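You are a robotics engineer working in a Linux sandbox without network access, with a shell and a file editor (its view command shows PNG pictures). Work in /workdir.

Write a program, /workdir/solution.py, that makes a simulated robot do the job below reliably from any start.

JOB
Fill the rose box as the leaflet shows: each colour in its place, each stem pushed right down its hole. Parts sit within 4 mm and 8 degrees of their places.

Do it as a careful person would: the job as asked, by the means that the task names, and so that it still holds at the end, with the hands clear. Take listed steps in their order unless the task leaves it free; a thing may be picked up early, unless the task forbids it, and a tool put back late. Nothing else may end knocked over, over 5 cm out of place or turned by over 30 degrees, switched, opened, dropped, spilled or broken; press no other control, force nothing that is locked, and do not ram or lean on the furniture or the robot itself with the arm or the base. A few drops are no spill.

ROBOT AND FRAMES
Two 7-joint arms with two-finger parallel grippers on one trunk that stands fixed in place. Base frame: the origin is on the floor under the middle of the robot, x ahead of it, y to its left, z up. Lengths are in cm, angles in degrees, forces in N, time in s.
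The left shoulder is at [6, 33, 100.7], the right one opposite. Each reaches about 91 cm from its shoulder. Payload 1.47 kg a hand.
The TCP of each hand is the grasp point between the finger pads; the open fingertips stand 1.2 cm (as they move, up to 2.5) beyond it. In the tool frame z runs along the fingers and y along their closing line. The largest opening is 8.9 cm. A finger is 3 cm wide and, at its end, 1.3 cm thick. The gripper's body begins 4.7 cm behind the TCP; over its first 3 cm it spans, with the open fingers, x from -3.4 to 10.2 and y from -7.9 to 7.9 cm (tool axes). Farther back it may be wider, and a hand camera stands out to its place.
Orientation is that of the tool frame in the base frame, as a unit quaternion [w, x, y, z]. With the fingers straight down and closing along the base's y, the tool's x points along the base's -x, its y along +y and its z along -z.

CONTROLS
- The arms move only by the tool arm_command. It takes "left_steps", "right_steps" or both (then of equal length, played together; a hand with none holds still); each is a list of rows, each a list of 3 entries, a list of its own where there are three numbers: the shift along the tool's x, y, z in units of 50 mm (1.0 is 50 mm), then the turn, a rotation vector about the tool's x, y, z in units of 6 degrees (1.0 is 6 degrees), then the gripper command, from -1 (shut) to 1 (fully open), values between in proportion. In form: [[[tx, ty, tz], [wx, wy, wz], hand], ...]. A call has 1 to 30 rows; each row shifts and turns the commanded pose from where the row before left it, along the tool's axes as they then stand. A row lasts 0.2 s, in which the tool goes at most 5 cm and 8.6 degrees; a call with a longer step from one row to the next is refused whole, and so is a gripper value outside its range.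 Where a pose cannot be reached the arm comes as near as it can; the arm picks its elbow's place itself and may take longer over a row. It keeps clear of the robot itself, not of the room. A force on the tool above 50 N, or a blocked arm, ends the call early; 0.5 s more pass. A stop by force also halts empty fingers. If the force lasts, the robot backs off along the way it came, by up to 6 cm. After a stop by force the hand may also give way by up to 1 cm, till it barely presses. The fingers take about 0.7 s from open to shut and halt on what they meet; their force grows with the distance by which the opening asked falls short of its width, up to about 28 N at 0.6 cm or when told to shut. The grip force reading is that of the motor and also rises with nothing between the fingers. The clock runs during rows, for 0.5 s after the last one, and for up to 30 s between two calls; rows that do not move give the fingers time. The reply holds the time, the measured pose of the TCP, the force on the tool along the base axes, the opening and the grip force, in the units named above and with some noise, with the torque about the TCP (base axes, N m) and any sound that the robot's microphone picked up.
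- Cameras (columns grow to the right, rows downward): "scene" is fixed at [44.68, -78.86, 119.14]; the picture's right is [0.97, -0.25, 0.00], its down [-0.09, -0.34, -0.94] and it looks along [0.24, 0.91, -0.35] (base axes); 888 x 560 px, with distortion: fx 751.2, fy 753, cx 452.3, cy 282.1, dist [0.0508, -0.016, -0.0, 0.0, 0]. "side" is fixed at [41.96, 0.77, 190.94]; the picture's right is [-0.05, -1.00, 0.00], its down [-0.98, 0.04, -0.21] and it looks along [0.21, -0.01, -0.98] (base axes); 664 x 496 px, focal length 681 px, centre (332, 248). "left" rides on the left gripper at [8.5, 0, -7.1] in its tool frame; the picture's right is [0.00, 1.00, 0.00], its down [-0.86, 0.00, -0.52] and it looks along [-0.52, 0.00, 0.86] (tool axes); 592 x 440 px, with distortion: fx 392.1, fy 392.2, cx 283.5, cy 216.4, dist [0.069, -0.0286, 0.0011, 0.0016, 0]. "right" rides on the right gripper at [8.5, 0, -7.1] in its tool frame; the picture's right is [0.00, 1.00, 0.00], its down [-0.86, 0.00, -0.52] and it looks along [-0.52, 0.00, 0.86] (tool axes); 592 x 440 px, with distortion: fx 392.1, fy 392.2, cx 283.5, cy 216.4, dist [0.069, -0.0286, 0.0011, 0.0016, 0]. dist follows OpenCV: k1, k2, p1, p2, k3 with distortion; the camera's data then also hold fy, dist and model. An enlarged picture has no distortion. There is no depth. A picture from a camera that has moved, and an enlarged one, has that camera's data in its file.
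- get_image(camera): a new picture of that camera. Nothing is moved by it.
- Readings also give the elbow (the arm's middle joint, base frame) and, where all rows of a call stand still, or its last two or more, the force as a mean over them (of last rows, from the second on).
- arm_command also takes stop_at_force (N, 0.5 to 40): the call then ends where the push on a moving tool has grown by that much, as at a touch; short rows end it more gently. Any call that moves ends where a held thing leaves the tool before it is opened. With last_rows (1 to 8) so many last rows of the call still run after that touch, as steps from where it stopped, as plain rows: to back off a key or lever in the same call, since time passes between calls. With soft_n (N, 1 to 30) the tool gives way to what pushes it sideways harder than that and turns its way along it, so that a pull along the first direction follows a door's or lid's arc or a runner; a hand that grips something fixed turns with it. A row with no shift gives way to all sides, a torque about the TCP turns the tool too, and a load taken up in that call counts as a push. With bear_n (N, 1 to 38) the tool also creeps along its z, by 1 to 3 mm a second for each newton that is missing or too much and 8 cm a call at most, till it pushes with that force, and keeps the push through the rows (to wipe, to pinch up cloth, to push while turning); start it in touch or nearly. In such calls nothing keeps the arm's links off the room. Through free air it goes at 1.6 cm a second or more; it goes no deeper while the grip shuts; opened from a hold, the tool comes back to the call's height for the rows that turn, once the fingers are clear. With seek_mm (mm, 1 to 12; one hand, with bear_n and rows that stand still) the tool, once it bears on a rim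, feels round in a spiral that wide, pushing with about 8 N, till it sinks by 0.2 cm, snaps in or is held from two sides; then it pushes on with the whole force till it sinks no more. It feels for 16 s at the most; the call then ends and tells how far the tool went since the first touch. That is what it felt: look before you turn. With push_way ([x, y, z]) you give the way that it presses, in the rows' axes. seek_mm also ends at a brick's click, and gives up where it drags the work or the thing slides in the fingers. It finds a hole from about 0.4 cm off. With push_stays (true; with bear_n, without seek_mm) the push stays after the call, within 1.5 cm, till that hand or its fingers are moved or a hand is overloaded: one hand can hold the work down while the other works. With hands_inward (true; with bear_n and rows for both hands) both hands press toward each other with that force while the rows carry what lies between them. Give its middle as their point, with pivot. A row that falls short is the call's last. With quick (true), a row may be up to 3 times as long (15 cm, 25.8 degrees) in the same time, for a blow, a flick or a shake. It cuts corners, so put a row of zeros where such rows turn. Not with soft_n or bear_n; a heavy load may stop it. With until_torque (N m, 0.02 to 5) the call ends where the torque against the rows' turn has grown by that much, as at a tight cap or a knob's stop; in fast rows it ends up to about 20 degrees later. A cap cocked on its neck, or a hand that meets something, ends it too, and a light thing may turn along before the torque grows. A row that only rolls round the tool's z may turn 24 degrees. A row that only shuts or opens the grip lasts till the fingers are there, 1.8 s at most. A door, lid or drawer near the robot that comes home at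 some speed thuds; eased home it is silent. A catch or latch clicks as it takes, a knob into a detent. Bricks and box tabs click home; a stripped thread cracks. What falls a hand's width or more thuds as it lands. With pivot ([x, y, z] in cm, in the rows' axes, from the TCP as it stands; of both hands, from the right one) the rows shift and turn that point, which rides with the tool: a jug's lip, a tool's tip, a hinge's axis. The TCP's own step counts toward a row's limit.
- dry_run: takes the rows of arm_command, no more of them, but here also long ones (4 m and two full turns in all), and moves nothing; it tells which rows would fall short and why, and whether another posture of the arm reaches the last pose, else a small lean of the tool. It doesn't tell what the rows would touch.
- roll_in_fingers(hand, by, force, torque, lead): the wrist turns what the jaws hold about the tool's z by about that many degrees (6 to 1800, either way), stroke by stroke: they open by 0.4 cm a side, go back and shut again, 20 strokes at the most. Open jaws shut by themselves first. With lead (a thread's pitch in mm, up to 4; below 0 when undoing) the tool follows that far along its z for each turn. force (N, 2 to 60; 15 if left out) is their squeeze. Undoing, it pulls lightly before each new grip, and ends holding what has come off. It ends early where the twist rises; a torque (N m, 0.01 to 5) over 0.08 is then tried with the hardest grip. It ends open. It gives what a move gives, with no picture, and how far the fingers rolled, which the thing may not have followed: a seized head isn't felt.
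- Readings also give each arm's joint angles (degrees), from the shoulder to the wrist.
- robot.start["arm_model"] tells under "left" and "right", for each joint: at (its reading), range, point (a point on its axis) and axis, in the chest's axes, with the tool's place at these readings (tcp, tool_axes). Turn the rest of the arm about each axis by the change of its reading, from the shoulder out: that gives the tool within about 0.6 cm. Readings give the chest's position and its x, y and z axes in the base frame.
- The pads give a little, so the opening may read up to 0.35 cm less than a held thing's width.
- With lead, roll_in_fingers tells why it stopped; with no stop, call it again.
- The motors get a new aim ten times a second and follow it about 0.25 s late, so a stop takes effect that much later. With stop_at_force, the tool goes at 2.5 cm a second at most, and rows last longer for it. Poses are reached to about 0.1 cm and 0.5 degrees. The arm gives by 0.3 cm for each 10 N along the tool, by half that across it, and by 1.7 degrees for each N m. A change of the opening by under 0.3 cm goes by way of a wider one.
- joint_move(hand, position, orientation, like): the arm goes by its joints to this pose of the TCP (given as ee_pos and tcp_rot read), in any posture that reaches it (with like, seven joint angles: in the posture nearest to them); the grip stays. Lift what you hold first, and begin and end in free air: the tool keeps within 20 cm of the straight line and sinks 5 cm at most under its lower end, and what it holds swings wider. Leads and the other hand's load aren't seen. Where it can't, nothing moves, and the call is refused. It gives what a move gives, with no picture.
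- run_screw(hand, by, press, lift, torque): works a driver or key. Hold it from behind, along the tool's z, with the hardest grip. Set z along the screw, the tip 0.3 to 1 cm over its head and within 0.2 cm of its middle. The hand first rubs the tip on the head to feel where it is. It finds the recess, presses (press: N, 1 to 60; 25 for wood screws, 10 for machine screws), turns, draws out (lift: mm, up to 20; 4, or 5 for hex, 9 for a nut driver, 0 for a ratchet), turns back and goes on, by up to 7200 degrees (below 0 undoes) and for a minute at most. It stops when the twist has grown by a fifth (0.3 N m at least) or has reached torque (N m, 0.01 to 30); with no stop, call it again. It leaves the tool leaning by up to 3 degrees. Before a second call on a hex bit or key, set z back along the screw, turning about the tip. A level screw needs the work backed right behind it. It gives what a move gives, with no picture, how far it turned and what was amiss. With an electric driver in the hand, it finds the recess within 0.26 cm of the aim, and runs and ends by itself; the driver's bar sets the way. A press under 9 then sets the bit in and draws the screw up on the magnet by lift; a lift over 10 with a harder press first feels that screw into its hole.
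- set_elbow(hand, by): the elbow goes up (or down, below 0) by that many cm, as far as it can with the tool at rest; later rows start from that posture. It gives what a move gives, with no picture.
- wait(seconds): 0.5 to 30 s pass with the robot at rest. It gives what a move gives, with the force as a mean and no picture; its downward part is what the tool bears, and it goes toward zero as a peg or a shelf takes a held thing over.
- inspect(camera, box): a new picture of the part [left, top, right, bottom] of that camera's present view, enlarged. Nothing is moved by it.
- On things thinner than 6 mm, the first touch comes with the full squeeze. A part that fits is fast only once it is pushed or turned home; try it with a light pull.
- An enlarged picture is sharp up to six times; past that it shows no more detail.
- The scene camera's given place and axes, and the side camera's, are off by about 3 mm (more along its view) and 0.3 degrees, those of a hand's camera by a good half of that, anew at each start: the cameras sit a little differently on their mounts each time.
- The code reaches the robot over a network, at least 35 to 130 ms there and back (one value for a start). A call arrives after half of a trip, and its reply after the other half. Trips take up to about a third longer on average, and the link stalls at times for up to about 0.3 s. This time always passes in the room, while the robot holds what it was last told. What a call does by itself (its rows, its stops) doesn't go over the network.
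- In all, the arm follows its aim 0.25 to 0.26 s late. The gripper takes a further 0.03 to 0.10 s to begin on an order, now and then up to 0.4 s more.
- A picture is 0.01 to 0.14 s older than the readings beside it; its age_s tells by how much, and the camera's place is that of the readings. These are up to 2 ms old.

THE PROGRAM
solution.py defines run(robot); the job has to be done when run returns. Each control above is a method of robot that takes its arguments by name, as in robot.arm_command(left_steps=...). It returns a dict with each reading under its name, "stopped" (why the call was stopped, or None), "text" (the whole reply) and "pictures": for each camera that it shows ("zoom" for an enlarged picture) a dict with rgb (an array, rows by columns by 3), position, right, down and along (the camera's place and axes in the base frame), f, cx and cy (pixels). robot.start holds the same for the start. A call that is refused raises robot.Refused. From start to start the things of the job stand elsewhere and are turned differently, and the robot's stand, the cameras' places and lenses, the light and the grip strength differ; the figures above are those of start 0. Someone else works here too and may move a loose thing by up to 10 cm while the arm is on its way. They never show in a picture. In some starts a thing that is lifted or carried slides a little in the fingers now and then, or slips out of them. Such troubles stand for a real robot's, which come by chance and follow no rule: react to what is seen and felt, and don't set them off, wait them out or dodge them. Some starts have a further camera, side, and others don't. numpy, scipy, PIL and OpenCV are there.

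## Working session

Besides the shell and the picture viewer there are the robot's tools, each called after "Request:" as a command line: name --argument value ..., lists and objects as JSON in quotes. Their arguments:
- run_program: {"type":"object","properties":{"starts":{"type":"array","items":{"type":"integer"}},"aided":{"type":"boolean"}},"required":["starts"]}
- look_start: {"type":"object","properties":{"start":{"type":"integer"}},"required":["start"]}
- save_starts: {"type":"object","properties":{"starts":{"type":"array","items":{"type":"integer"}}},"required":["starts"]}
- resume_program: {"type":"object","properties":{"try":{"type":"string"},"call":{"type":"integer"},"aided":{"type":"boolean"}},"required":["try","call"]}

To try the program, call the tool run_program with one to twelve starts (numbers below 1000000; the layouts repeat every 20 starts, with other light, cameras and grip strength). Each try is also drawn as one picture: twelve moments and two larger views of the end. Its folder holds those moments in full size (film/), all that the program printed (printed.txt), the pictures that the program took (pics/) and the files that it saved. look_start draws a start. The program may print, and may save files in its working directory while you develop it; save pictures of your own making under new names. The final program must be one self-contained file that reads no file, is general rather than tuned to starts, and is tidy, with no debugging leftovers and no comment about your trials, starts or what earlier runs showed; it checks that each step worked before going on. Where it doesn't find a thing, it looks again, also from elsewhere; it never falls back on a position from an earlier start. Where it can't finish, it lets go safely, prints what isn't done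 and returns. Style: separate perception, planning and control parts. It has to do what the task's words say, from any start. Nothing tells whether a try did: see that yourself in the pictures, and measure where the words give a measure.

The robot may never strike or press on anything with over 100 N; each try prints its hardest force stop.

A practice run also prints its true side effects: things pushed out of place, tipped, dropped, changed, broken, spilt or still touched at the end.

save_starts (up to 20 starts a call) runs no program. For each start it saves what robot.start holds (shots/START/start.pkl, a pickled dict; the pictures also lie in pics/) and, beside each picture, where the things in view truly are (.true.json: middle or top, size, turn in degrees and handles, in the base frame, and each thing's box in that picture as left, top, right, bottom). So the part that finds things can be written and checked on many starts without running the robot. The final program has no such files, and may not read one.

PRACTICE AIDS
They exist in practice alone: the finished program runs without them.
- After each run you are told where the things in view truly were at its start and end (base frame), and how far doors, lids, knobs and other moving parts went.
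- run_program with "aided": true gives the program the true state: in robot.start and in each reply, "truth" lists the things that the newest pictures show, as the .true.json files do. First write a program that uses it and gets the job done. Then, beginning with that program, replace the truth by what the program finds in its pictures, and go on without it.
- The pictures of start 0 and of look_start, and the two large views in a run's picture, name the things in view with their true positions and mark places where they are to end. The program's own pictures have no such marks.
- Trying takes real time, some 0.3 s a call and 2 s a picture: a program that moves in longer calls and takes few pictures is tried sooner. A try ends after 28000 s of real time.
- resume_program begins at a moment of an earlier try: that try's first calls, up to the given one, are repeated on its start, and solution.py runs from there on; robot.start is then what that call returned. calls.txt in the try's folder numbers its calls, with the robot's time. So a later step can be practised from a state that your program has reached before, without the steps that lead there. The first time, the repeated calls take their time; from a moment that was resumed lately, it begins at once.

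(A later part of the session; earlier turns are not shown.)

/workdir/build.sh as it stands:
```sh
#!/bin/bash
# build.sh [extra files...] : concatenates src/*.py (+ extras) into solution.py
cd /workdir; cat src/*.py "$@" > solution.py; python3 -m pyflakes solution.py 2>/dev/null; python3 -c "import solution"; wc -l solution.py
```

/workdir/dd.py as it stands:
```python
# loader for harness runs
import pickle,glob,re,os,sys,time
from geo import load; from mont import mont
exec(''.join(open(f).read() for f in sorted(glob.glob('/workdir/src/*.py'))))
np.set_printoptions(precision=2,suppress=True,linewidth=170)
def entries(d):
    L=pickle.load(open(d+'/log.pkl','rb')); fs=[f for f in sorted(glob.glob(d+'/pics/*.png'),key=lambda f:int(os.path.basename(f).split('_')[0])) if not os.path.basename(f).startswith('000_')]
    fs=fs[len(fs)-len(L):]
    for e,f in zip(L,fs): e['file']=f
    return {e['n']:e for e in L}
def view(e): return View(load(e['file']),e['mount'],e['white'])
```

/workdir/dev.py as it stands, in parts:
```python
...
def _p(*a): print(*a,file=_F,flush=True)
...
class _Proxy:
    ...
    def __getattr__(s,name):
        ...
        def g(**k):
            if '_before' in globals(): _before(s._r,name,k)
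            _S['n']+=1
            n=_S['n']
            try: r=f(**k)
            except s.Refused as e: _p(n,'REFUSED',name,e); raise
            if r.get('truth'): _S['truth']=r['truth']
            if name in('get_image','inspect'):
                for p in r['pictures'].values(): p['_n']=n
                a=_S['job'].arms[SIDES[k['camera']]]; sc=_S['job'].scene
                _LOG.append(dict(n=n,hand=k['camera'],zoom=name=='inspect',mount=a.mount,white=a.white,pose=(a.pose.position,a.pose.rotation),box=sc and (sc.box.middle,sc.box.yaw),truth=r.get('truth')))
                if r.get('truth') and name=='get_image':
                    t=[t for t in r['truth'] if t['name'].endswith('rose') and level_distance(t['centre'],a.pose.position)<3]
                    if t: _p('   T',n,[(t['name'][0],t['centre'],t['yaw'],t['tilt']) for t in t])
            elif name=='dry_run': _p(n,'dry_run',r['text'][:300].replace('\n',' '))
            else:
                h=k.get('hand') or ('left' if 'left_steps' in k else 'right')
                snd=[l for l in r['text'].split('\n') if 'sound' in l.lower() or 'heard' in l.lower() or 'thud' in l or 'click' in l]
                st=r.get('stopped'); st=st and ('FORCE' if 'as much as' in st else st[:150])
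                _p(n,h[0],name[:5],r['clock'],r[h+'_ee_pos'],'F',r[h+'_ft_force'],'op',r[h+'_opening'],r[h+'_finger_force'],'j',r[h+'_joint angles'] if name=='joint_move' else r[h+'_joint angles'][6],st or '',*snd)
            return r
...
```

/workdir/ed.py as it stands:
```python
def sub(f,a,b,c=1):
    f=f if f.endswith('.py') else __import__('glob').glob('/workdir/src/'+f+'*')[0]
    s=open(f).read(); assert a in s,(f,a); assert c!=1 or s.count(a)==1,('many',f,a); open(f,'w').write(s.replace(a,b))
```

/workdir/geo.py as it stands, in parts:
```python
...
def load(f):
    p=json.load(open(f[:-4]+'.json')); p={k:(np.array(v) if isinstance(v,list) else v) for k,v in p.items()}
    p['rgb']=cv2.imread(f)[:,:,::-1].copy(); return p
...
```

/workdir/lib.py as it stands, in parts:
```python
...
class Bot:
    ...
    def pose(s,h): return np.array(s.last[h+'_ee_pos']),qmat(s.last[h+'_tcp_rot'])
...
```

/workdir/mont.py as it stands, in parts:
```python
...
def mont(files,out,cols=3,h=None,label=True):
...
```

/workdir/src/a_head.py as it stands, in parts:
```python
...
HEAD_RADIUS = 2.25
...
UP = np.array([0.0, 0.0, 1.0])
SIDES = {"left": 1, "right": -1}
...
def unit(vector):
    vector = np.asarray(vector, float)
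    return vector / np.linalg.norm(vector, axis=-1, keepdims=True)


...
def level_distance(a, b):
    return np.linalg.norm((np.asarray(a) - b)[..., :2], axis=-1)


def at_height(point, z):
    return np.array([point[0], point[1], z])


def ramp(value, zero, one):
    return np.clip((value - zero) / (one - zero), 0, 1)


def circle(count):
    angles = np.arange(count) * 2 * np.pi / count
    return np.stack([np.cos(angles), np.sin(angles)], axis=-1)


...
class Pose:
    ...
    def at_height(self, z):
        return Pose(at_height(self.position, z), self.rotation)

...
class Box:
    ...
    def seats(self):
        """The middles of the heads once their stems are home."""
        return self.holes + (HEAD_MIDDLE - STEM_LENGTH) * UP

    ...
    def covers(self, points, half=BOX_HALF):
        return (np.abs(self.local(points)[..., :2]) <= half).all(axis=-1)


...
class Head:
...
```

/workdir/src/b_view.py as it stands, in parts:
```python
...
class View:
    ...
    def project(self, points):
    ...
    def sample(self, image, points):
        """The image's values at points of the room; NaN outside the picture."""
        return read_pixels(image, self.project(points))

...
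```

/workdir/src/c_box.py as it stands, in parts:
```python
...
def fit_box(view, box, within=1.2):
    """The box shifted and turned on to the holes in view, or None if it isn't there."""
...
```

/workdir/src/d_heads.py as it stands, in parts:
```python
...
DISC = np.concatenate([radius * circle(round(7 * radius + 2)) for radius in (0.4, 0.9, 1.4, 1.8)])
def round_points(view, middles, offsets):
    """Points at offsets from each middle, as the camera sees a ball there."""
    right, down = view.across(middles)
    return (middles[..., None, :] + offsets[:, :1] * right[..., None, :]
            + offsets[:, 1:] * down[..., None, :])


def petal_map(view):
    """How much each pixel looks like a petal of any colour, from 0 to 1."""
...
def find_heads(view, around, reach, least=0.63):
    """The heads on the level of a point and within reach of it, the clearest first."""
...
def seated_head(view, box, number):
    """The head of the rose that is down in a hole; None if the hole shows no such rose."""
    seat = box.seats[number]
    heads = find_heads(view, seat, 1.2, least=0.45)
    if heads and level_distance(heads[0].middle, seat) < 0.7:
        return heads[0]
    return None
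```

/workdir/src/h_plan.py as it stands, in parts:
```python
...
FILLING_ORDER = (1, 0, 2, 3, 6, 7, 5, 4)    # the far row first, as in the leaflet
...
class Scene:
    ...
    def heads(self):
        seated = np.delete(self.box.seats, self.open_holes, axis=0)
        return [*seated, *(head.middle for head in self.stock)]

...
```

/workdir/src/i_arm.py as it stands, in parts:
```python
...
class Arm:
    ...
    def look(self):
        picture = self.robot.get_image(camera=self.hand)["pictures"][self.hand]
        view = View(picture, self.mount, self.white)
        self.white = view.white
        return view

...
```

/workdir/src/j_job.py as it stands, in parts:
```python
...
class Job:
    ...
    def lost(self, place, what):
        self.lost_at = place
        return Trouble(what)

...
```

```bash
cd /workdir && sed -n '/> fill \[2\]/,/> fill \[3\]/p' runs/014_start28/log.txt | cut -c1-200; grep -h "carry_height" runs/014_*/log.txt | grep '^<' | tr '\n' ' '; grep -h "seated_head\|head_spin" runs/014_*/log.txt | cut -c1-90 | awk '{printf "%s %s %s %s| ",$5,$6,$7,$8}'
```

```text
> fill [2]
> choose_rose [2]
< choose_rose white[ 62.46 -20.32  82.64]:0.71
> pick [white[ 62.46 -20.32  82.64]:0.71 2]
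65 r arm_c 80.6 [62.68, -20.35, 93.31] F [-0.6, -0.2, 0.5] op 6.0 0.0 j 141.4 
66 l arm_c 82.4 [53.35, 6.52, 94.63] F [-0.4, -0.1, 0.7] op 8.89 0.1 j 128.3 
   ~ find_heads [View#67] -> [white[ 62.25 -20.45  82.64]:0.84]
68 r arm_c 84.5 [62.34, -20.49, 88.92] F [0.4, -0.1, 0.4] op 6.0 0.1 j 140.6 
69 r arm_c 87.3 [62.26, -20.52, 84.85] F [-0.3, 1.4, -0.4] op 6.0 0.0 j 140.1 
70 r arm_c 88.3 [62.27, -20.53, 84.46] F [0.5, -0.5, 0.0] op 6.0 0.0 j 140.1 
71 r arm_c 90.0 [62.3, -20.53, 84.48] F [-0.3, -0.3, 2.1] op 4.48 27.7 j 140.1 
< pick right
> bring_over [right 2]
> carry_height [[ 62.27 -20.53  75.26] [70.09 -3.78 80.94]]
< carry_height 2.00
73 r arm_c 92.1 [62.3, -20.64, 92.12] F [-0.6, -0.2, -0.2] op 4.48 27.6 j 140.4 
74 r arm_c 94.3 [69.99, -3.77, 92.15] F [0.1, 0.0, 0.4] op 4.4 26.2 j 160.6 
> sight_stem [right 2]
   ~ fit_box [View#75] -> Box[66.98 -0.57 80.94]/-1.8
   ~ measure_stem [View#75] -> Stem[69.94 -3.31 82.93][-0.2 -2.1]z1.00
< sight_stem True
> insert [right 2]
78 r arm_c 96.3 [70.09, -4.03, 91.48] F [-0.4, 0.1, -0.5] op 4.4 26.8 j 161.4 
79 r arm_c 97.3 [70.11, -4.03, 90.82] F [0.0, 0.5, 0.3] op 4.4 26.2 j 161.4 
80 r arm_c 99.3 [70.26, -4.06, 88.02] F [-0.6, 2.0, 0.3] op 4.4 26.5 j 161.2 
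< insert True
> push_home [right 2]
81 r arm_c 101.8 [70.28, -3.97, 85.24] F [-0.5, 0.3, 1.6] op 4.4 26.6 j 161.1 FORCE
   ~ head_spin [View#72] -> -10
83 r arm_c 103.2 [70.23, -3.98, 85.24] F [0.0, 1.0, 0.3] op 4.4 26.4 j 150.1 
< push_home True
> let_go [right]
84 r arm_c 104.2 [70.23, -4.1, 85.18] F [1.0, 0.2, 0.2] op 5.64 0.0 j 150.1 
85 r arm_c 106.0 [70.2, -3.95, 93.9] F [0.4, 0.4, -0.2] op 5.64 0.0 j 150.0 
   ~ fit_box [View#86] -> Box[67.03 -0.64 80.94]/-1.9
   ~ find_heads [View#86] -> [white[70.71 -2.64 83.44]:0.56]
   ~ seated_head [View#86] -> None
> free_hands []
87 l arm_c 107.3 [53.36, 6.31, 96.08] F [-0.5, 0.9, 0.1] op 8.89 0.0 j 130.1 
88 l arm_c 108.1 [53.36, 6.3, 96.08] F [1.1, 0.4, -0.3] op 8.89 0.2 j 130.1 
89 r arm_c 109.2 [70.28, -3.96, 95.86] F [-0.3, -0.4, -0.2] op 5.64 0.0 j 149.9 
90 r arm_c 110.5 [70.28, -3.96, 95.85] F [-0.6, -0.3, 0.4] op 8.87 0.1 j 149.9 
> recover [2]
> search_lost [[70.13 -3.95 83.44] white]
> look_for_fallen [[70.13 -3.95 83.44] white]
91 l arm_c 111.7 [53.37, 6.41, 99.95] F [-0.2, 0.2, 0.3] op 8.89 0.0 j 132.6 
92 l joint 113.3 [50.01, 30.05, 102.99] F [-0.7, 0.6, -1.4] op 8.89 0.1 j [-22.2, -16.0, 18.8, 125.3, 19.1, 61.5, 121.4] 
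93 r arm_c 114.5 [68.73, -5.45, 95.9] F [0.0, 0.6, 0.5] op 8.87 0.0 j 156.6 
95 r arm_c 116.0 [60.05, -5.91, 95.96] F [0.3, 0.0, 0.0] op 8.87 0.0 j 157.7 
97 r arm_c 117.7 [67.93, -13.99, 95.82] F [0.4, 0.5, -0.6] op 8.87 0.0 j 147.7 
   ~ find_fallen [[View#94 View#96 View#98]] -> Stem[70.97 17.28 81.39][14.2 46.8]z-0.52
99 r arm_c 121.1 [68.12, -13.94, 99.91] F [1.1, 0.0, 0.5] op 8.87 0.0 j 148.1 
100 r joint 122.8 [50.04, -30.03, 103.02] F [-0.9, -0.4, 0.3] op 8.87 0.1 j [-16.8, -15.6, 13.8, 125.3, 17.7, 61.1, 122.6] 
101 l arm_c 124.9 [69.91, 20.73, 95.71] F [0.2, -0.3, 0.1] op 8.89 0.0 j 143.4 
103 l arm_c 126.4 [61.63, 21.24, 95.83] F [0.9, -0.9, -0.6] op 8.89 0.0 j 139.5 
105 l arm_c 127.9 [69.68, 29.86, 95.69] F [0.0, 0.2, -0.4] op 8.89 0.2 j 132.5 
   ~ find_fallen [[View#102 View#104 View#106]] -> None
> count_all []
107 l arm_c 132.4 [65.98, 6.74, 96.94] F [0.4, -0.8, 0.2] op 8.89 0.1 j 161.0 
   ~ fit_box [View#108] -> Box[66.95 -0.56 80.94]/-1.9
   ~ find_heads [View#108] -> []
   ~ seated_head [View#108] -> None
   ~ find_heads [View#108] -> []
   ~ seated_head [View#108] -> None
109 l arm_c 134.4 [61.56, 25.36, 102.2] F [0.4, 0.1, 0.1] op 8.89 0.0 j 141.3 
   ~ find_heads [View#110] -> [pink[71.88 26.75 82.64]:1.00 red[71.09  8.07 82.64]:1.00 white[71.59 19.26 82.64]:0.83]
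111 l joint 136.4 [49.96, 30.04, 103.01] F [0.1, -0.4, 0.3] op 8.89 0.0 j [-18.4, -15.8, 15.4, 125.3, 17.7, 61.3, 122.5] 
112 r arm_c 138.7 [66.06, -7.86, 96.87] F [-0.4, 0.8, -0.6] op 8.87 0.1 j 162.4 
   ~ fit_box [View#113] -> Box[66.98 -0.66 80.94]/-1.9
   ~ find_heads [View#113] -> [white[70.22 -4.11 83.44]:0.57]
   ~ seated_head [View#113] -> white[70.22 -4.11 83.44]:0.57
   ~ find_heads [View#113] -> []
   ~ seated_head [View#113] -> None
   ~ find_heads [View#113] -> []
   ~ seated_head [View#113] -> None
   ~ find_heads [View#113] -> []
   ~ seated_head [View#113] -> None
114 r arm_c 141.0 [61.66, -26.68, 102.13] F [0.5, -0.3, 0.1] op 8.87 0.0 j 140.9 
   ~ find_heads [View#115] -> [red[ 62.11 -28.14  82.64]:1.00 pink[ 70.08 -28.28  82.64]:1.00 pink[ 70.25 -20.7   82.64]:1.00]
116 r joint 143.0 [49.99, -30.03, 103.03] F [-0.1, -0.6, -0.9] op 8.87 0.0 j [-19.4, -15.8, 16.4, 125.3, 18.0, 61.3, 122.3] 
> choose_rose [2]
< choose_rose white[70.22 -4.11 83.44]:0.57
> pick [white[70.22 -4.11 83.44]:0.57 2]
117 r arm_c 145.6 [70.32, -4.25, 94.02] F [-0.5, 0.7, -0.5] op 6.0 0.1 j 163.0 
118 l arm_c 148.0 [53.49, 6.31, 94.36] F [0.1, 0.6, 0.7] op 8.89 0.1 j 128.2 
   ~ find_heads [View#119] -> [white[70.34 -4.05 83.44]:0.59]
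120 r arm_c 149.3 [70.39, -4.2, 89.72] F [-0.4, -0.4, 0.1] op 6.0 0.1 j 163.0 
121 r arm_c 151.9 [70.26, -3.91, 85.67] F [-0.2, 0.0, -0.4] op 6.0 0.1 j 164.3 
122 r arm_c 153.0 [70.25, -4.03, 85.15] F [-0.7, 0.6, 0.1] op 6.0 0.1 j 164.2 
123 r arm_c 154.5 [70.25, -4.02, 85.16] F [-0.2, -0.1, -0.1] op 4.48 27.8 j 164.2 
< pick right
> push_home [right 2]
124 r arm_c 155.9 [70.35, -3.94, 85.17] F [0.0, -0.6, 0.2] op 4.48 28.1 j 164.1 FORCE
   ~ head_spin [View#72] -> 1
< push_home True
> let_go [right]
126 r arm_c 157.0 [70.33, -3.96, 85.12] F [0.8, -0.1, 0.8] op 5.59 0.1 j 164.1 
127 r arm_c 158.9 [70.37, -3.92, 94.17] F [0.9, -0.3, 0.5] op 5.59 0.0 j 163.0 
   ~ fit_box [View#128] -> Box[67.03 -0.66 80.94]/-1.9
   ~ find_heads [View#128] -> [white[70.38 -4.01 83.44]:0.62]
   ~ seated_head [View#128] -> white[70.38 -4.01 83.44]:0.62
< fill True
> fill [3]
< carry_height 2.00 < carry_height 2.00 < carry_height 2.00 < carry_height 2.00 < carry_height 2.00 < carry_height 2.00 < carry_height 2.00 < carry_height 2.00 < carry_height 2.00 < carry_height 2.00 < carry_height 2.00 < carry_height 2.00 < carry_height 2.00 < carry_height 2.00 < carry_height 2.00 < carry_height 2.00 < carry_height 2.00 < carry_height 2.00 < carry_height 2.00 < carry_height 2.00 < carry_height 2.00 < carry_height 2.00 < carry_height 2.00 < carry_height 2.00 < carry_height 2.00 0   | pink[70.81 2.11 83.58]:0.93 | 8   | red[70.89 8.52 83.58]:0.99 | 0   | white[71.04 -4.37 83.58]:0.65 | 0   | pink[ 70.82 -10.71 83.58]:0.92| 0   | pink[64.18 -4.25 83.58]:0.90 | -17   | pink[64.25 -4.3 83.58]:0.91 | -5   | pink[64.27 -4.4 83.58]:0.95 | 0   | red[ 64.15 -10.77 83.58]:0.99| 0   | white[64.39 2.17 83.58]:0.65 | 1   | pink[64.31 8.56 83.58]:0.94 | 0   | pink[68.24 3.33 83.64]:0.89 | 0   | red[68.31 9.66 83.64]:0.97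 | 0   | white[68.39 -3.19 83.64]:0.62 | 0   | pink[68.24 -9.53 83.64]:0.85 | 0   | pink[61.74 -3.11 83.64]:0.87 | 0   | red[61.63 -9.51 83.64]:0.97 | 4   | white[61.96 3.45 83.64]:0.64 | 5   | pink[61.85 9.76 83.64]:0.88 | 0   | pink[70.32 2.54 83.44]:0.91 | 0   | red[70.59 8.97 83.44]:0.98 | -10   | None   | None   | None   | white[70.22 -4.11 83.44]:0.57 | None   | None   | None   | 1   | white[70.38 -4.01 83.44]:0.62 | 0   | pink[ 69.95 -10.38 83.44]:0.89| -11   | pink[63.62 -3.83 83.44]:0.87 | -12   | red[ 63.43 -10.14 83.44]:0.92| 0   | red[ 63.44 -10.21 83.44]:0.96| 3   | white[63.88 2.82 83.44]:0.70 | 0   | pink[64.11 9.01 83.44]:0.93 | 
```

```bash
cd /workdir && cat mont.py | head -20; cat > t12.py <<'E'
from dd import *
E=entries('runs/014_start28')
ims=[]
for n in (86,113):
    v=view(E[n]); p=petal_map(v)
    ims+= [v.rgb, np.dstack([(p*255).astype(np.uint8)]*3)]
cv2.imwrite('/tmp/a.png',np.vstack([np.hstack(ims[:2]),np.hstack(ims[2:])])[...,::-1])
E
python3 t12.py
```

```text
import sys, cv2, numpy as np
def mont(files,out,cols=3,h=None,label=True):
    ims=[cv2.imread(f) if isinstance(f,str) else f for f in files]
    if h: ims=[cv2.resize(i,(int(i.shape[1]*h/i.shape[0]),h),interpolation=cv2.INTER_AREA) for i in ims]
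    H=max(i.shape[0] for i in ims); W=max(i.shape[1] for i in ims)
    rows=(len(ims)+cols-1)//cols
    M=np.zeros((H*rows,W*cols,3),np.uint8)
    for k,i in enumerate(ims):
        i=i.copy()
        if label and isinstance(files[k],str): cv2.putText(i,files[k].split('/')[-1][:-4],(3,14),0,.5,(0,255,255),1)
        M[k//cols*H:k//cols*H+i.shape[0],k%cols*W:k%cols*W+i.shape[1]]=i
    cv2.imwrite(out,M)
if __name__=='__main__':
    mont(sys.argv[4:],sys.argv[1],int(sys.argv[2]),int(sys.argv[3]))
```

View /tmp/a.png

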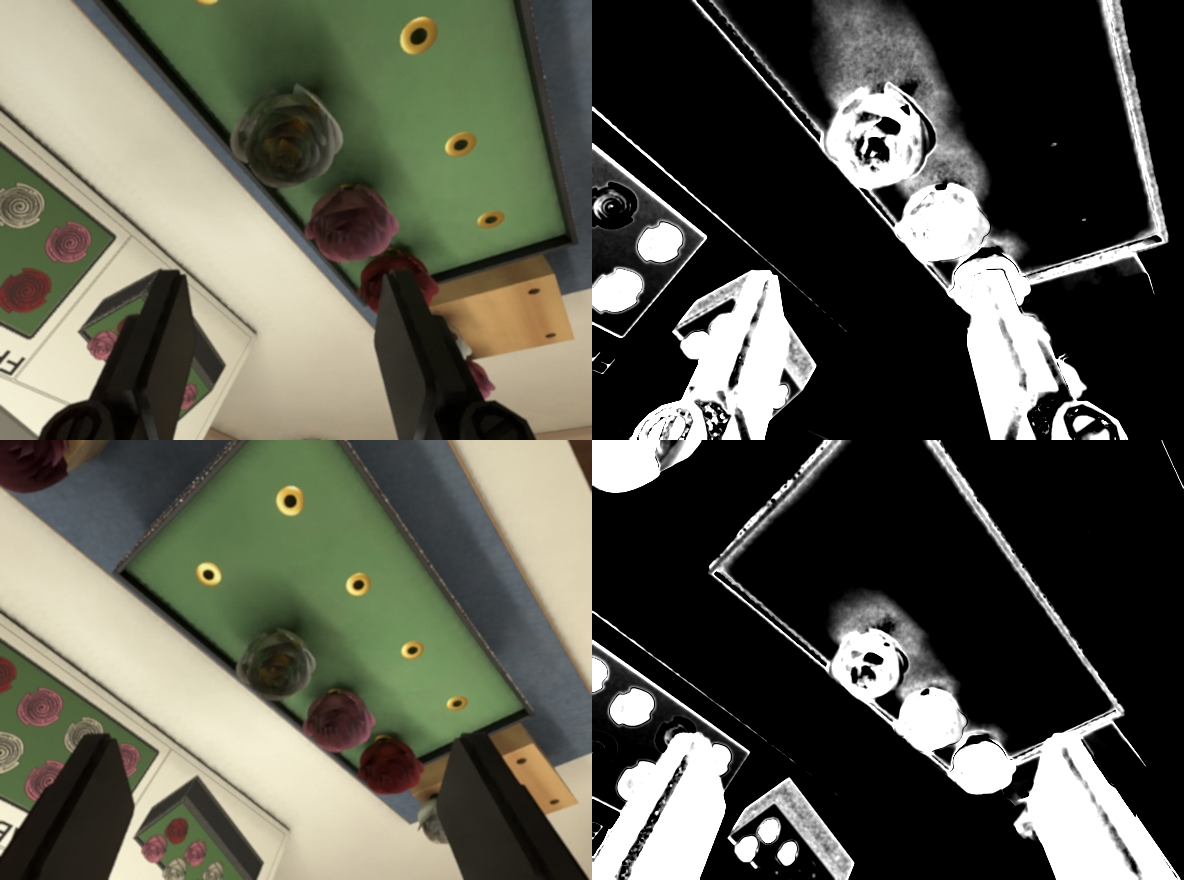

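```bash
cd /workdir && cat > t13.py <<'E'
from dd import *
# dataset: views with known head places
import itertools
D=[]
for d in sorted(glob.glob('runs/01[014]_*')):
    E=entries(d); lines=open(d+'/log.txt').read().split('\n')
    done=[]; cur=None; state=None
    for l in lines:
        m=re.match(r'> fill \[(\d)\]',l)
        if m: cur=int(m[1])
        if l.startswith('> let_go'): state='seat'
        if l.startswith('> pick'): state='pick'
        m=re.match(r'   ~ find_heads \[View#(\d+)\] -> \[(\w+)\[([^\]]*)\]:([\d.]+)',l)
        if m and state:
            e=E[int(m[1])]; box=Box(*e['box']); col='red pink white pink pink white pink red'.split()[cur]
            p=box.seats[cur] if state=='seat' else np.array(m[3].split(),float)
            if state=='pick' and box.covers(p): p=box.seats[cur]; state='seat'
            D.append(dict(d=d,e=e,kind=state,colour=col,p=p,number=cur,box=e['box'])); state=None
pickle.dump(D,open('heads.pkl','wb')); print(len(D),Counter((x['kind'],x['colour']) for x in D))
ims=[]
for x in D:
    if x['colour']=='white' and x['kind']=='seat':
        v=view(x['e']); c=v.project(x['p']).astype(int); im=np.pad(v.rgb,((110,110),(110,110),(0,0)))[c[1]+10:c[1]+210,c[0]+10:c[0]+210]
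        ims.append(im[...,::-1].copy())
mont(ims,'/tmp/a.png',8)
E
python3 t13.py
```

```text
242 Counter({('seat', 'pink'): 63, ('pick', 'pink'): 61, ('seat', 'red'): 32, ('pick', 'red'): 30, ('pick', 'white'): 30, ('seat', 'white'): 26})
```

View /tmp/a.png

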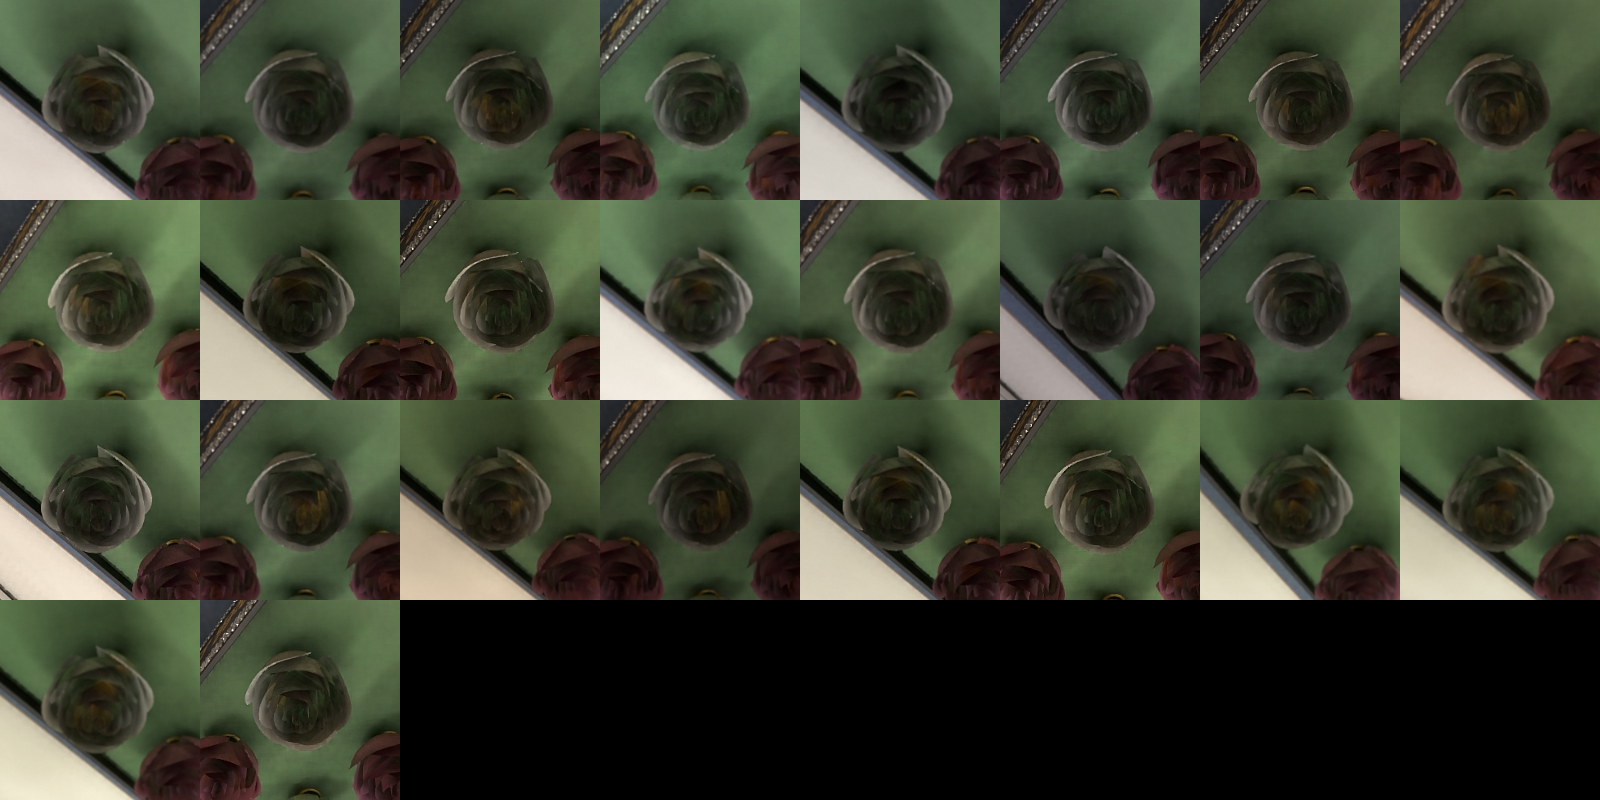

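```bash
cd /workdir && cat > t14.py <<'E'
from dd import *
import dd
D=pickle.load(open('heads.pkl','rb'))
V=[view(x['e']) for x in D]
def ev(tag):
    R={}
    for x,v in zip(D,V):
        if x['colour']=='red': continue
        h=find_heads(v,x['p'],2.0,0.3)
        err=(h[0].middle-x['p']) if h else np.full(3,9)
        a=unit(at_height(x['p']-v.position,0)); b=np.cross(UP,a)
        R.setdefault((x['kind'],x['colour']),[]).append((err@a,err@b,h[0].score if h else 0,bool(h) and h[0].colour==x['colour']))
    print(tag)
    for k,r in sorted(R.items()):
        r=np.array(r); print('  ',k,'along %.2f±%.2f max %.2f  across %.2f±%.2f max %.2f score min %.2f med %.2f col %d/%d'%(r[:,0].mean(),r[:,0].std(),abs(r[:,0]).max(),r[:,1].mean(),r[:,1].std(),abs(r[:,1]).max(),r[:,2].min(),np.median(r[:,2]),r[:,3].sum(),len(r)))
    fs=[]
    for x,v in zip(D,V):
        if x['kind']=='seat':
            box=Box(*x['box']); later=FILLING_ORDER[FILLING_ORDER.index(x['number'])+1:]
            for n in later:
                if level_distance(box.seats[n],x['p'])<10:
                    h=find_heads(v,box.seats[n],1.2,0.2)
                    fs.append(h[0].score if h and level_distance(h[0].middle,box.seats[n])<.8 else 0)
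    print('   empty max',np.sort(fs)[-3:],len(fs))
if __name__=='__main__':
    ev('now')
    RING=np.concatenate([r*circle(24) for r in (1.3,1.6,1.9)])
    def mk(lo,hi,w,disc):
        def hs(view, petals, middles):
            filled = np.nan_to_num(view.sample(petals, round_points(view, middles, disc))).mean(axis=-1)
            scores = np.zeros(filled.shape); likely = filled > 0.5
            if likely.any():
                inner, outer = (view.sample(view.tones, round_points(view, middles[likely], radius * circle(36))) for radius in (HEAD_RADIUS - 0.45, HEAD_RADIUS + 0.25))
                change = np.linalg.norm((inner - outer) * w, axis=-1)
                scores[likely] = filled[likely] * np.nan_to_num(ramp(change, lo, hi), nan=0.5).mean(-1)
            return scores
        return hs
    for a in [(0.25,0.9,[1.5,2,1],RING),(0.25,0.6,[1.5,2,1],RING),(0.25,0.7,[2.5,2,.7],RING),(0.25,0.7,[2.5,2,.7],DISC)]:
        dd.head_scores=mk(*a); ev(str(a[:3])+str(len(a[3])))
E
python3 t14.py
```

```text
now
   ('pick', 'pink') along -0.00±0.01 max 0.02  across 0.00±0.01 max 0.02 score min 0.98 med 1.00 col 61/61
   ('pick', 'white') along -0.00±0.03 max 0.11  across 0.01±0.03 max 0.17 score min 0.73 med 0.87 col 30/30
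   ('seat', 'pink') along 0.02±0.07 max 0.16  across -0.02±0.09 max 0.17 score min 0.84 med 0.92 col 63/63
   ('seat', 'white') along 0.09±0.09 max 0.23  across -0.04±0.23 max 0.37 score min 0.56 med 0.67 col 26/26
   empty max [0 0 0] 235
(0.25, 0.9, [1.5, 2, 1])72
   ('pick', 'pink') along -0.00±0.01 max 0.01  across -0.00±0.01 max 0.02 score min 0.97 med 1.00 col 61/61
   ('pick', 'white') along 0.00±0.03 max 0.11  across 0.00±0.03 max 0.17 score min 0.71 med 0.86 col 30/30
   ('seat', 'pink') along 0.02±0.07 max 0.16  across -0.02±0.09 max 0.17 score min 0.88 med 0.95 col 63/63
   ('seat', 'white') along 0.08±0.09 max 0.23  across -0.03±0.23 max 0.37 score min 0.62 med 0.70 col 26/26
   empty max [0 0 0] 235
(0.25, 0.6, [1.5, 2, 1])72
   ('pick', 'pink') along -0.00±0.01 max 0.01  across -0.00±0.01 max 0.02 score min 0.99 med 1.00 col 61/61
   ('pick', 'white') along -0.00±0.03 max 0.11  across 0.00±0.03 max 0.17 score min 0.83 med 0.95 col 30/30
   ('seat', 'pink') along 0.02±0.07 max 0.16  across -0.02±0.09 max 0.17 score min 0.90 med 0.96 col 63/63
   ('seat', 'white') along 0.08±0.09 max 0.23  across -0.04±0.23 max 0.37 score min 0.77 med 0.85 col 26/26
   empty max [0 0 0] 235
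(0.25, 0.7, [2.5, 2, 0.7])72
   ('pick', 'pink') along -0.00±0.01 max 0.01  across -0.00±0.01 max 0.02 score min 0.98 med 1.00 col 61/61
   ('pick', 'white') along 0.00±0.03 max 0.11  across 0.00±0.03 max 0.17 score min 0.74 med 0.90 col 30/30
   ('seat', 'pink') along 0.02±0.07 max 0.16  across -0.02±0.09 max 0.17 score min 0.89 med 0.96 col 63/63
   ('seat', 'white') along 0.08±0.09 max 0.23  across -0.03±0.23 max 0.37 score min 0.76 med 0.84 col 26/26
   empty max [0 0 0] 235
(0.25, 0.7, [2.5, 2, 0.7])40
   ('pick', 'pink') along -0.00±0.01 max 0.02  across 0.00±0.01 max 0.02 score min 0.99 med 1.00 col 61/61
   ('pick', 'white') along 0.00±0.03 max 0.11  across 0.01±0.03 max 0.17 score min 0.75 med 0.90 col 30/30
   ('seat', 'pink') along 0.02±0.07 max 0.16  across -0.02±0.09 max 0.17 score min 0.85 med 0.92 col 63/63
   ('seat', 'white') along 0.09±0.09 max 0.23  across -0.03±0.23 max 0.37 score min 0.66 med 0.79 col 26/26
   empty max [0 0 0] 235
```

```bash
cd /workdir && python3 - <<'E'
from ed import sub
sub('d_','''    heads = find_heads(view, seat, 1.2, least=0.45)
    if heads and level_distance(heads[0].middle, seat) < 0.7:
        return heads[0]
    return None
''','''    heads = find_heads(view, seat, 0.3, least=0.4)
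    if heads and level_distance(heads[0].middle, seat) < 0.6:
        return Head(seat, heads[0].colour)
    return None
''')
sub('j_','''    def count_stand(self, arm, view):''','''    def look_at_head(self, arm, middle):
        """The head that a hand sees below it where one should stand, or None."""
        view, box = arm.look(), self.scene.box
        if not box.covers(middle):
            return next(iter(find_heads(view, middle, 2.0, least=0.55)), None)
        self.scene.box = fit_box(view, box) or box
        return seated_head(view, self.scene.box, level_distance(box.holes, middle).argmin())

    def count_stand(self, arm, view):''')
sub('j_','''        seen = find_heads(arm.look(), head.middle, 2.0, least=0.45)
        if not seen or seen[0].colour != head.colour:''','''        seen = self.scout.look_at_head(arm, head.middle)
        if not seen or seen.colour != head.colour:''')
sub('j_','seen[0].middle, yaw','seen.middle, yaw')
sub('j_','''        scene = self.scene
        view = arm.look()
        scene.box = fit_box(view, scene.box) or scene.box
        head = seated_head(view, scene.box, number)
        if not head or head.colour != scene.pattern[number]:
            raise self.lost(scene.box.seats[number], "the rose is not seen in its hole")
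''','''        seat = self.scene.box.seats[number]
        head = self.scout.look_at_head(arm, seat)
        if not head or head.colour != self.scene.pattern[number]:
            raise self.lost(seat, "the rose is not seen in its hole")
''')
E
cat > t15.py <<'E'
from dd import *
D=[x for x in pickle.load(open('heads.pkl','rb')) if x['kind']=='seat']
rng=np.random.default_rng(0); R={}
for x in D:
    v=view(x['e']); b=Box(*x['box']); b=fit_box(v,b) or b
    for dz in (0,0.5,1,2,3,5):
        for k in range(4 if dz==0 else 1):
            h=seated_head(v,Box(b.middle-dz*UP+np.r_[rng.normal(0,.06,2),0],b.yaw),x['number'])
            R.setdefault((x['colour'],dz),[]).append(bool(h) and h.colour==x['colour'])
for k in sorted(R): print(k,sum(R[k]),len(R[k]))
E
python3 t15.py
```

```text
('pink', 0) 252 252
('pink', 0.5) 63 63
('pink', 1) 12 63
('pink', 2) 0 63
('pink', 3) 1 63
('pink', 5) 0 63
('red', 0) 128 128
('red', 0.5) 31 32
('red', 1) 7 32
('red', 2) 0 32
('red', 3) 0 32
('red', 5) 0 32
('white', 0) 104 104
('white', 0.5) 23 26
('white', 1) 3 26
('white', 2) 0 26
('white', 3) 0 26
('white', 5) 0 26
```

```bash
cd /workdir && python3 - <<'E'
from ed import sub
sub('dev.py',"            if '_before' in globals(): _before(s._r,name,k)\n","            drop='_before' in globals() and _before(s._r,name,k)\n")
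sub('dev.py',"            if r.get('truth'): _S['truth']=r['truth']\n","            if drop: r=f(**{drop:[[[0,0,0],[0,0,0],-1]]}); _p('DROPPED')\n            if r.get('truth'): _S['truth']=r['truth']\n")
sub('dev.py',"""                    t=[t for t in r['truth'] if t['name'].endswith('rose') and level_distance(t['centre'],a.pose.position)<3]""","""                    t=[t for t in r['truth'] if t['name'].endswith('rose') and t['tilt']>4]""")
E
cat > x3.py <<'E'

# deliberate drops while carrying
_D={'rng':None,'todo':None,'hole':None}
_bring=Job.bring_over
def _bring2(self,arm,number):
    if _D['rng'] is None:
        _D['rng']=np.random.default_rng(int(abs(arm.robot.start['left_ee_pos'][0])*1000+arm.robot.start['pictures']['left']['f']*10)+SEED)
        _D['todo']=set(_D['rng'].choice(8,NDROP,replace=False))
    _D['hole']=number if number in _D['todo'] else None
    _D['todo'].discard(number)
    _bring(self,arm,number)
Job.bring_over=_bring2
def _before(robot,name,k):
    if name!='arm_command' or _D['hole'] is None: return
    key='left_steps' if 'left_steps' in k else 'right_steps'
    rows=k[key]
    if rows[0][2]!=-1 or len(rows)<4 or np.hypot(*(_S['job'].arms[SIDES[key[:-6]]].aim.rotation@rows[0][0])[:2])<.2: return
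    r=_D['rng'].integers(max(len(rows)-5,0),len(rows)-2)
    for row in rows[r:]: row[2]=0.3
    _D['hole']=None
    return key
SEED=0; NDROP=3
E
./build.sh dev.py x3.py
```

```text
1513 solution.py
```

Request:
run_program --starts '[2,6]' --aided true

```text
start 2: the program ran to its end; ended at 608 s after 436 calls; force stops 0; side effects: none; picture: runs/015_start2/film.png
truly, at the start (base frame, cm): rose box middle [66.6, 0.0, 78.3], turned -89.0 degrees; red rose middle [63.1, -27.6, 79.7], turned -89.0 degrees; pink rose middle [62.2, 19.9, 79.7], turned -89.0 degrees; white rose middle [70.2, 20.1, 79.7], turned -89.0 degrees; pink rose middle [71.0, -19.9, 79.7], turned -89.0 degrees; pink rose middle [70.0, 27.6, 79.7], turned -89.0 degrees; white rose middle [63.0, -20.1, 79.7], turned -89.0 degrees; pink rose middle [71.1, -27.4, 79.7], turned -89.0 degrees; red rose middle [62.0, 27.4, 79.7], turned -89.0 degrees
truly, at the end (base frame, cm): rose box middle [66.6, 0.1, 78.3], turned -89.0 degrees; red rose middle [63.6, -9.7, 80.5], turned -146.0 degrees; pink rose middle [69.8, 3.3, 80.5], turned -88.0 degrees; white rose middle [63.4, 3.2, 80.5], turned -90.0 degrees; pink rose middle [70.0, -9.5, 80.5], turned -89.0 degrees; pink rose middle [63.2, 9.6, 80.5], turned -91.0 degrees; white rose middle [69.9, -3.1, 80.5], turned -89.0 degrees; pink rose middle [63.5, -3.3, 80.5], turned 85.0 degrees; red rose middle [69.7, 9.8, 80.5], turned -88.0 degrees; flower stand middle [66.1, 23.7, 77.5], turned -89.0 degrees; flower stand middle [67.0, -23.8, 77.5], turned -89.0 degrees; rose box project board middle [66.6, 0.0, 74.4], turned -89.0 degrees
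Hole 7: the rose slipped out of the fingers.
Hole 8: the rose slipped out of the fingers.
Hole 6: the rose slipped out of the fingers.
The box is filled.

start 6: the program ran to its end; ended at 1015 s after 790 calls; force stops 0; side effects: none; picture: runs/015_start6/film.png
truly, at the start (base frame, cm): rose box middle [64.8, 0.2, 78.3], turned -90.0 degrees; red rose middle [60.8, -27.3, 79.7], turned -90.0 degrees; pink rose middle [60.8, 20.2, 79.7], turned -90.0 degrees; white rose middle [68.8, 20.2, 79.7], turned -90.0 degrees; pink rose middle [68.8, -19.8, 79.7], turned -90.0 degrees; pink rose middle [68.8, 27.7, 79.7], turned -90.0 degrees; white rose middle [60.8, -19.8, 79.7], turned -90.0 degrees; pink rose middle [68.8, -27.3, 79.7], turned -90.0 degrees; red rose middle [60.8, 27.7, 79.7], turned -90.0 degrees
truly, at the end (base frame, cm): rose box middle [64.9, 0.2, 78.3], turned -90.0 degrees; red rose middle [61.7, -9.4, 80.5], turned -90.0 degrees; pink rose middle [68.1, 3.4, 80.5], turned 128.0 degrees; white rose middle [81.4, 7.6, 75.8], turned -114.0 degrees; pink rose middle [68.1, -9.4, 80.5], turned -90.0 degrees; pink rose middle [61.7, 9.7, 80.5], turned 130.0 degrees; white rose middle [68.1, -3.0, 80.5], turned -91.0 degrees; pink rose middle [61.6, -3.0, 80.5], turned -90.0 degrees; red rose middle [68.1, 9.8, 80.5], turned -91.0 degrees; flower stand middle [64.8, 23.9, 77.5], turned -90.0 degrees; flower stand middle [64.9, -23.7, 77.5], turned -90.0 degrees; rose box project board middle [64.8, 0.2, 74.4], turned -90.0 degrees
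Hole 2: the rose slipped out of the fingers.
Hole 3: the rose is not seen in its hole.
Hole 3: the stem did not find its hole.
Hole 3: the fallen rose is out of the fingers' reach.
Hole 3: the white rose is no longer where it stood.
Hole 3: the fallen rose is out of the fingers' reach.
Hole 3: no white rose was found.
Hole 6: the white rose is no longer where it stood.
Hole 6: the fallen rose is out of the fingers' reach.
Hole 6: the white rose is no longer where it stood.
Hole 6: the fallen rose is out of the fingers' reach.
Hole 6: the white rose is no longer where it stood.
Hole 6: the fallen rose is out of the fingers' reach.
Hole 6: the white rose is no longer where it stood.
Hole 6: the fallen rose is out of the fingers' reach.
Hole 5: the rose slipped out of the fingers.
Not done: holes 3, 6
```

```bash
cd /workdir && sed -n '/> fill \[6\]/,/> fill \[7\]/p' runs/015_start2/log.txt | sed -n '/DROPPED/,$p' | cut -c1-190 | sed 's/F \[[^]]*\] //' 
```

```text
DROPPED
117 r arm_c 141.0 [63.34, -3.29, 92.06] op 0.0 21.9 j 158.1 
<! bring_over Trouble('the rose slipped out of the fingers')
> free_hands []
118 l arm_c 142.0 [53.17, 7.08, 95.92] op 8.82 0.1 j 127.8 
119 l arm_c 142.8 [53.16, 7.05, 95.9] op 8.82 0.1 j 127.8 
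120 r arm_c 143.9 [63.3, -3.26, 95.89] op 0.0 21.3 j 158.2 
121 r arm_c 145.3 [63.3, -3.26, 95.87] op 8.88 0.1 j 158.2 
> recover [6]
> search_lost [[63.34 -3.29 92.06] pink]
> look_for_fallen [[63.34 -3.29 92.06] pink]
122 l arm_c 146.7 [53.11, 7.12, 99.99] op 8.82 0.0 j 130.8 
123 l joint 148.1 [50.02, 30.03, 102.99] op 8.82 0.1 j [-22.3, -16.2, 18.8, 125.4, 19.2, 61.3, 121.5] 
124 r arm_c 149.0 [61.76, -4.86, 95.94] op 8.88 0.0 j 158.0 
   T 125 [('p', [62.1, -1.3, 85.5], 145.0, 180)]
126 r arm_c 150.5 [53.38, -5.25, 95.98] op 8.88 0.2 j 159.6 
   T 127 [('p', [62.1, -1.3, 85.5], 145.0, 180)]
128 r arm_c 152.1 [61.44, -13.23, 95.91] op 8.88 0.0 j 146.8 
   T 129 [('p', [62.1, -1.3, 85.5], 145.0, 180)]
   ~ find_fallen [[View#125 View#127 View#129]] -> Stem[62.15 -1.01 89.79][-3.4 -5.4]z-0.99
130 r arm_c 156.7 [60.56, -2.7, 95.91] op 8.88 0.0 j 161.0 
   T 131 [('p', [62.1, -1.3, 85.5], 145.0, 180)]
132 r arm_c 158.2 [52.01, -3.15, 95.92] op 8.88 0.0 j 162.9 
   T 133 [('p', [62.1, -1.3, 85.5], 145.0, 180)]
134 r arm_c 159.6 [59.99, -11.31, 96.03] op 8.88 0.1 j 149.6 
   T 135 [('p', [62.1, -1.3, 85.5], 145.0, 180)]
   ~ find_fallen [[View#131 View#133 View#135]] -> Stem[62.13 -1.13 89.83][-1.8 -2.4]z-1.00
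< look_for_fallen Stem[62.13 -1.13 89.83][-1.8 -2.4]z-1.00
< search_lost Stem[62.13 -1.13 89.83][-1.8 -2.4]z-1.00
> pick_fallen [Stem[62.13 -1.13 89.83][-1.8 -2.4]z-1.00]
136 r arm_c 164.8 [60.03, -11.23, 99.98] op 8.88 0.1 j 150.2 
137 r joint 166.8 [50.05, -29.92, 102.98] op 8.88 0.0 j [-19.4, -15.5, 16.4, 125.0, 18.1, 61.6, 122.0] 
138 l arm_c 168.2 [50.0, 30.0, 102.98] op 2.44 0.1 j 121.7 
139 l joint 171.2 [58.46, -1.2, 99.99] op 2.44 0.2 j [52.3, 11.1, -15.4, 111.0, -41.1, 32.0, 72.0] 
140 l arm_c 175.3 [58.44, -1.16, 91.93] op 2.44 0.0 j 83.7 
141 l arm_c 177.7 [61.0, -1.17, 88.94] op 2.44 0.1 j 84.3 
142 l arm_c 178.7 [61.0, -1.17, 88.95] op 0.62 27.6 j 84.4 
143 l arm_c 181.1 [60.99, -1.17, 100.03] op 0.62 26.1 j 68.8 
< pick_fallen left
> hand_over [left]
144 r arm_c 182.6 [50.06, -29.98, 102.98] op 8.88 0.1 j 122.0 
145 l joint 186.0 [47.54, 3.6, 97.12] op 0.62 26.9 j [-33.3, 14.1, 44.2, 132.4, 88.0, 70.7, 37.5] 
146 l arm_c 187.0 [47.56, 3.59, 97.12] op 0.62 26.8 j 37.5 
147 r joint 189.3 [47.66, -12.33, 101.15] op 8.88 0.1 j [-33.3, 5.0, 29.2, 132.7, 80.5, 85.8, 42.9] 
148 r arm_c 190.3 [47.54, -8.36, 100.69] op 8.88 0.1 j 42.5 
149 r arm_c 193.2 [47.63, -3.47, 100.08] op 8.88 0.0 j 41.7 
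150 r arm_c 195.1 [47.6, -3.5, 100.08] op 4.42 28.1 j 41.7 
151 l arm_c 196.1 [47.53, 3.6, 97.12] op 2.4 0.1 j 37.5 
152 l arm_c 198.2 [47.54, 12.48, 98.13] op 2.4 0.0 j 39.3 
153 l arm_c 199.2 [47.61, 12.45, 99.95] op 2.4 0.1 j 41.7 
154 l joint 201.5 [50.08, 29.96, 102.98] op 2.4 0.0 j [-19.7, -15.7, 16.7, 125.2, 18.1, 61.2, 122.5] 
< hand_over right
155 r joint 203.6 [49.58, -30.37, 102.26] op 4.42 28.1 j [-28.7, -22.0, 20.3, 134.4, 37.3, 55.4, 105.3] 
156 l arm_c 205.7 [53.15, 7.09, 94.41] op 8.85 0.1 j 126.6 
> bring_over [right 6]
> carry_height [[ 49.94 -30.02  93.84] [63.48 -3.2  80.96]]
< carry_height 2.00
157 r arm_c 208.7 [63.14, -3.59, 91.39] op 4.42 28.0 j 154.9 
> sight_stem [right 6]
   ~ fit_box [View#158] -> Box[66.6   0.11 80.96]/1.3
   ~ measure_stem [View#158] -> Stem[63.5  -2.99 82.52][-1.3 -2. ]z1.00
< sight_stem True
> insert [right 6]
161 r arm_c 210.6 [63.35, -3.5, 91.01] op 4.42 28.0 j 157.1 
162 r arm_c 211.6 [63.29, -3.44, 90.55] op 4.42 28.0 j 157.2 
163 r arm_c 213.5 [63.32, -3.36, 87.81] op 4.42 27.6 j 157.4 
< insert True
> let_go [right]
164 r arm_c 215.0 [63.32, -3.37, 87.81] op 5.55 0.1 j 157.4 
165 r arm_c 216.6 [63.32, -3.37, 94.16] op 5.55 0.1 j 156.2 
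166 l arm_c 217.9 [53.16, 7.08, 99.98] op 8.85 0.1 j 132.6 
167 l joint 220.1 [50.05, 29.91, 103.02] op 8.85 0.1 j [-17.9, -15.6, 15.0, 125.2, 18.0, 61.2, 122.1] 
168 r arm_c 221.5 [63.36, -3.37, 99.95] op 5.55 0.0 j 156.9 
169 r joint 223.7 [50.09, -29.94, 103.0] op 5.55 0.0 j [-19.2, -15.7, 16.2, 125.3, 18.2, 61.1, 122.4] 
> choose_rose [6]
< choose_rose pink[63.47 -3.16 83.46]:1.00
> pick [pink[63.47 -3.16 83.46]:1.00 6]
170 r arm_c 226.8 [63.4, -3.19, 94.05] op 5.95 0.2 j 163.2 
171 l arm_c 229.8 [53.23, 7.09, 94.38] op 8.85 0.1 j 126.0 
   ~ fit_box [View#172] -> Box[66.61  0.1  80.96]/1.3
   ~ find_heads [View#172] -> [pink[63.34 -3.03 83.46]:0.92]
   ~ seated_head [View#172] -> pink[63.48 -3.17 83.46]:1.00
173 r arm_c 231.2 [63.44, -3.2, 89.64] op 5.95 0.1 j 164.5 
174 r arm_c 233.6 [63.46, -3.26, 85.7] op 5.95 0.0 j 164.9 
175 r arm_c 234.6 [63.48, -3.17, 85.19] op 5.95 0.0 j 165.1 
176 r arm_c 236.2 [63.48, -3.18, 85.19] op 4.45 27.7 j 165.1 
< pick right
> push_home [right 6]
177 r arm_c 237.6 [63.53, -3.13, 85.18] op 4.45 27.6 j 164.9 FORCE
   ~ head_spin [View#115] -> 0
< push_home True
> let_go [right]
179 r arm_c 238.7 [63.41, -3.21, 85.14] op 5.54 0.1 j 165.2 
180 r arm_c 240.4 [63.46, -3.2, 94.11] op 5.54 0.1 j 162.9 
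   ~ fit_box [View#181] -> Box[66.61  0.05 80.96]/1.3
   ~ find_heads [View#181] -> [pink[63.31 -3.06 83.46]:0.93]
   ~ seated_head [View#181] -> pink[63.49 -3.22 83.46]:1.00
< fill True
> fill [7]
```

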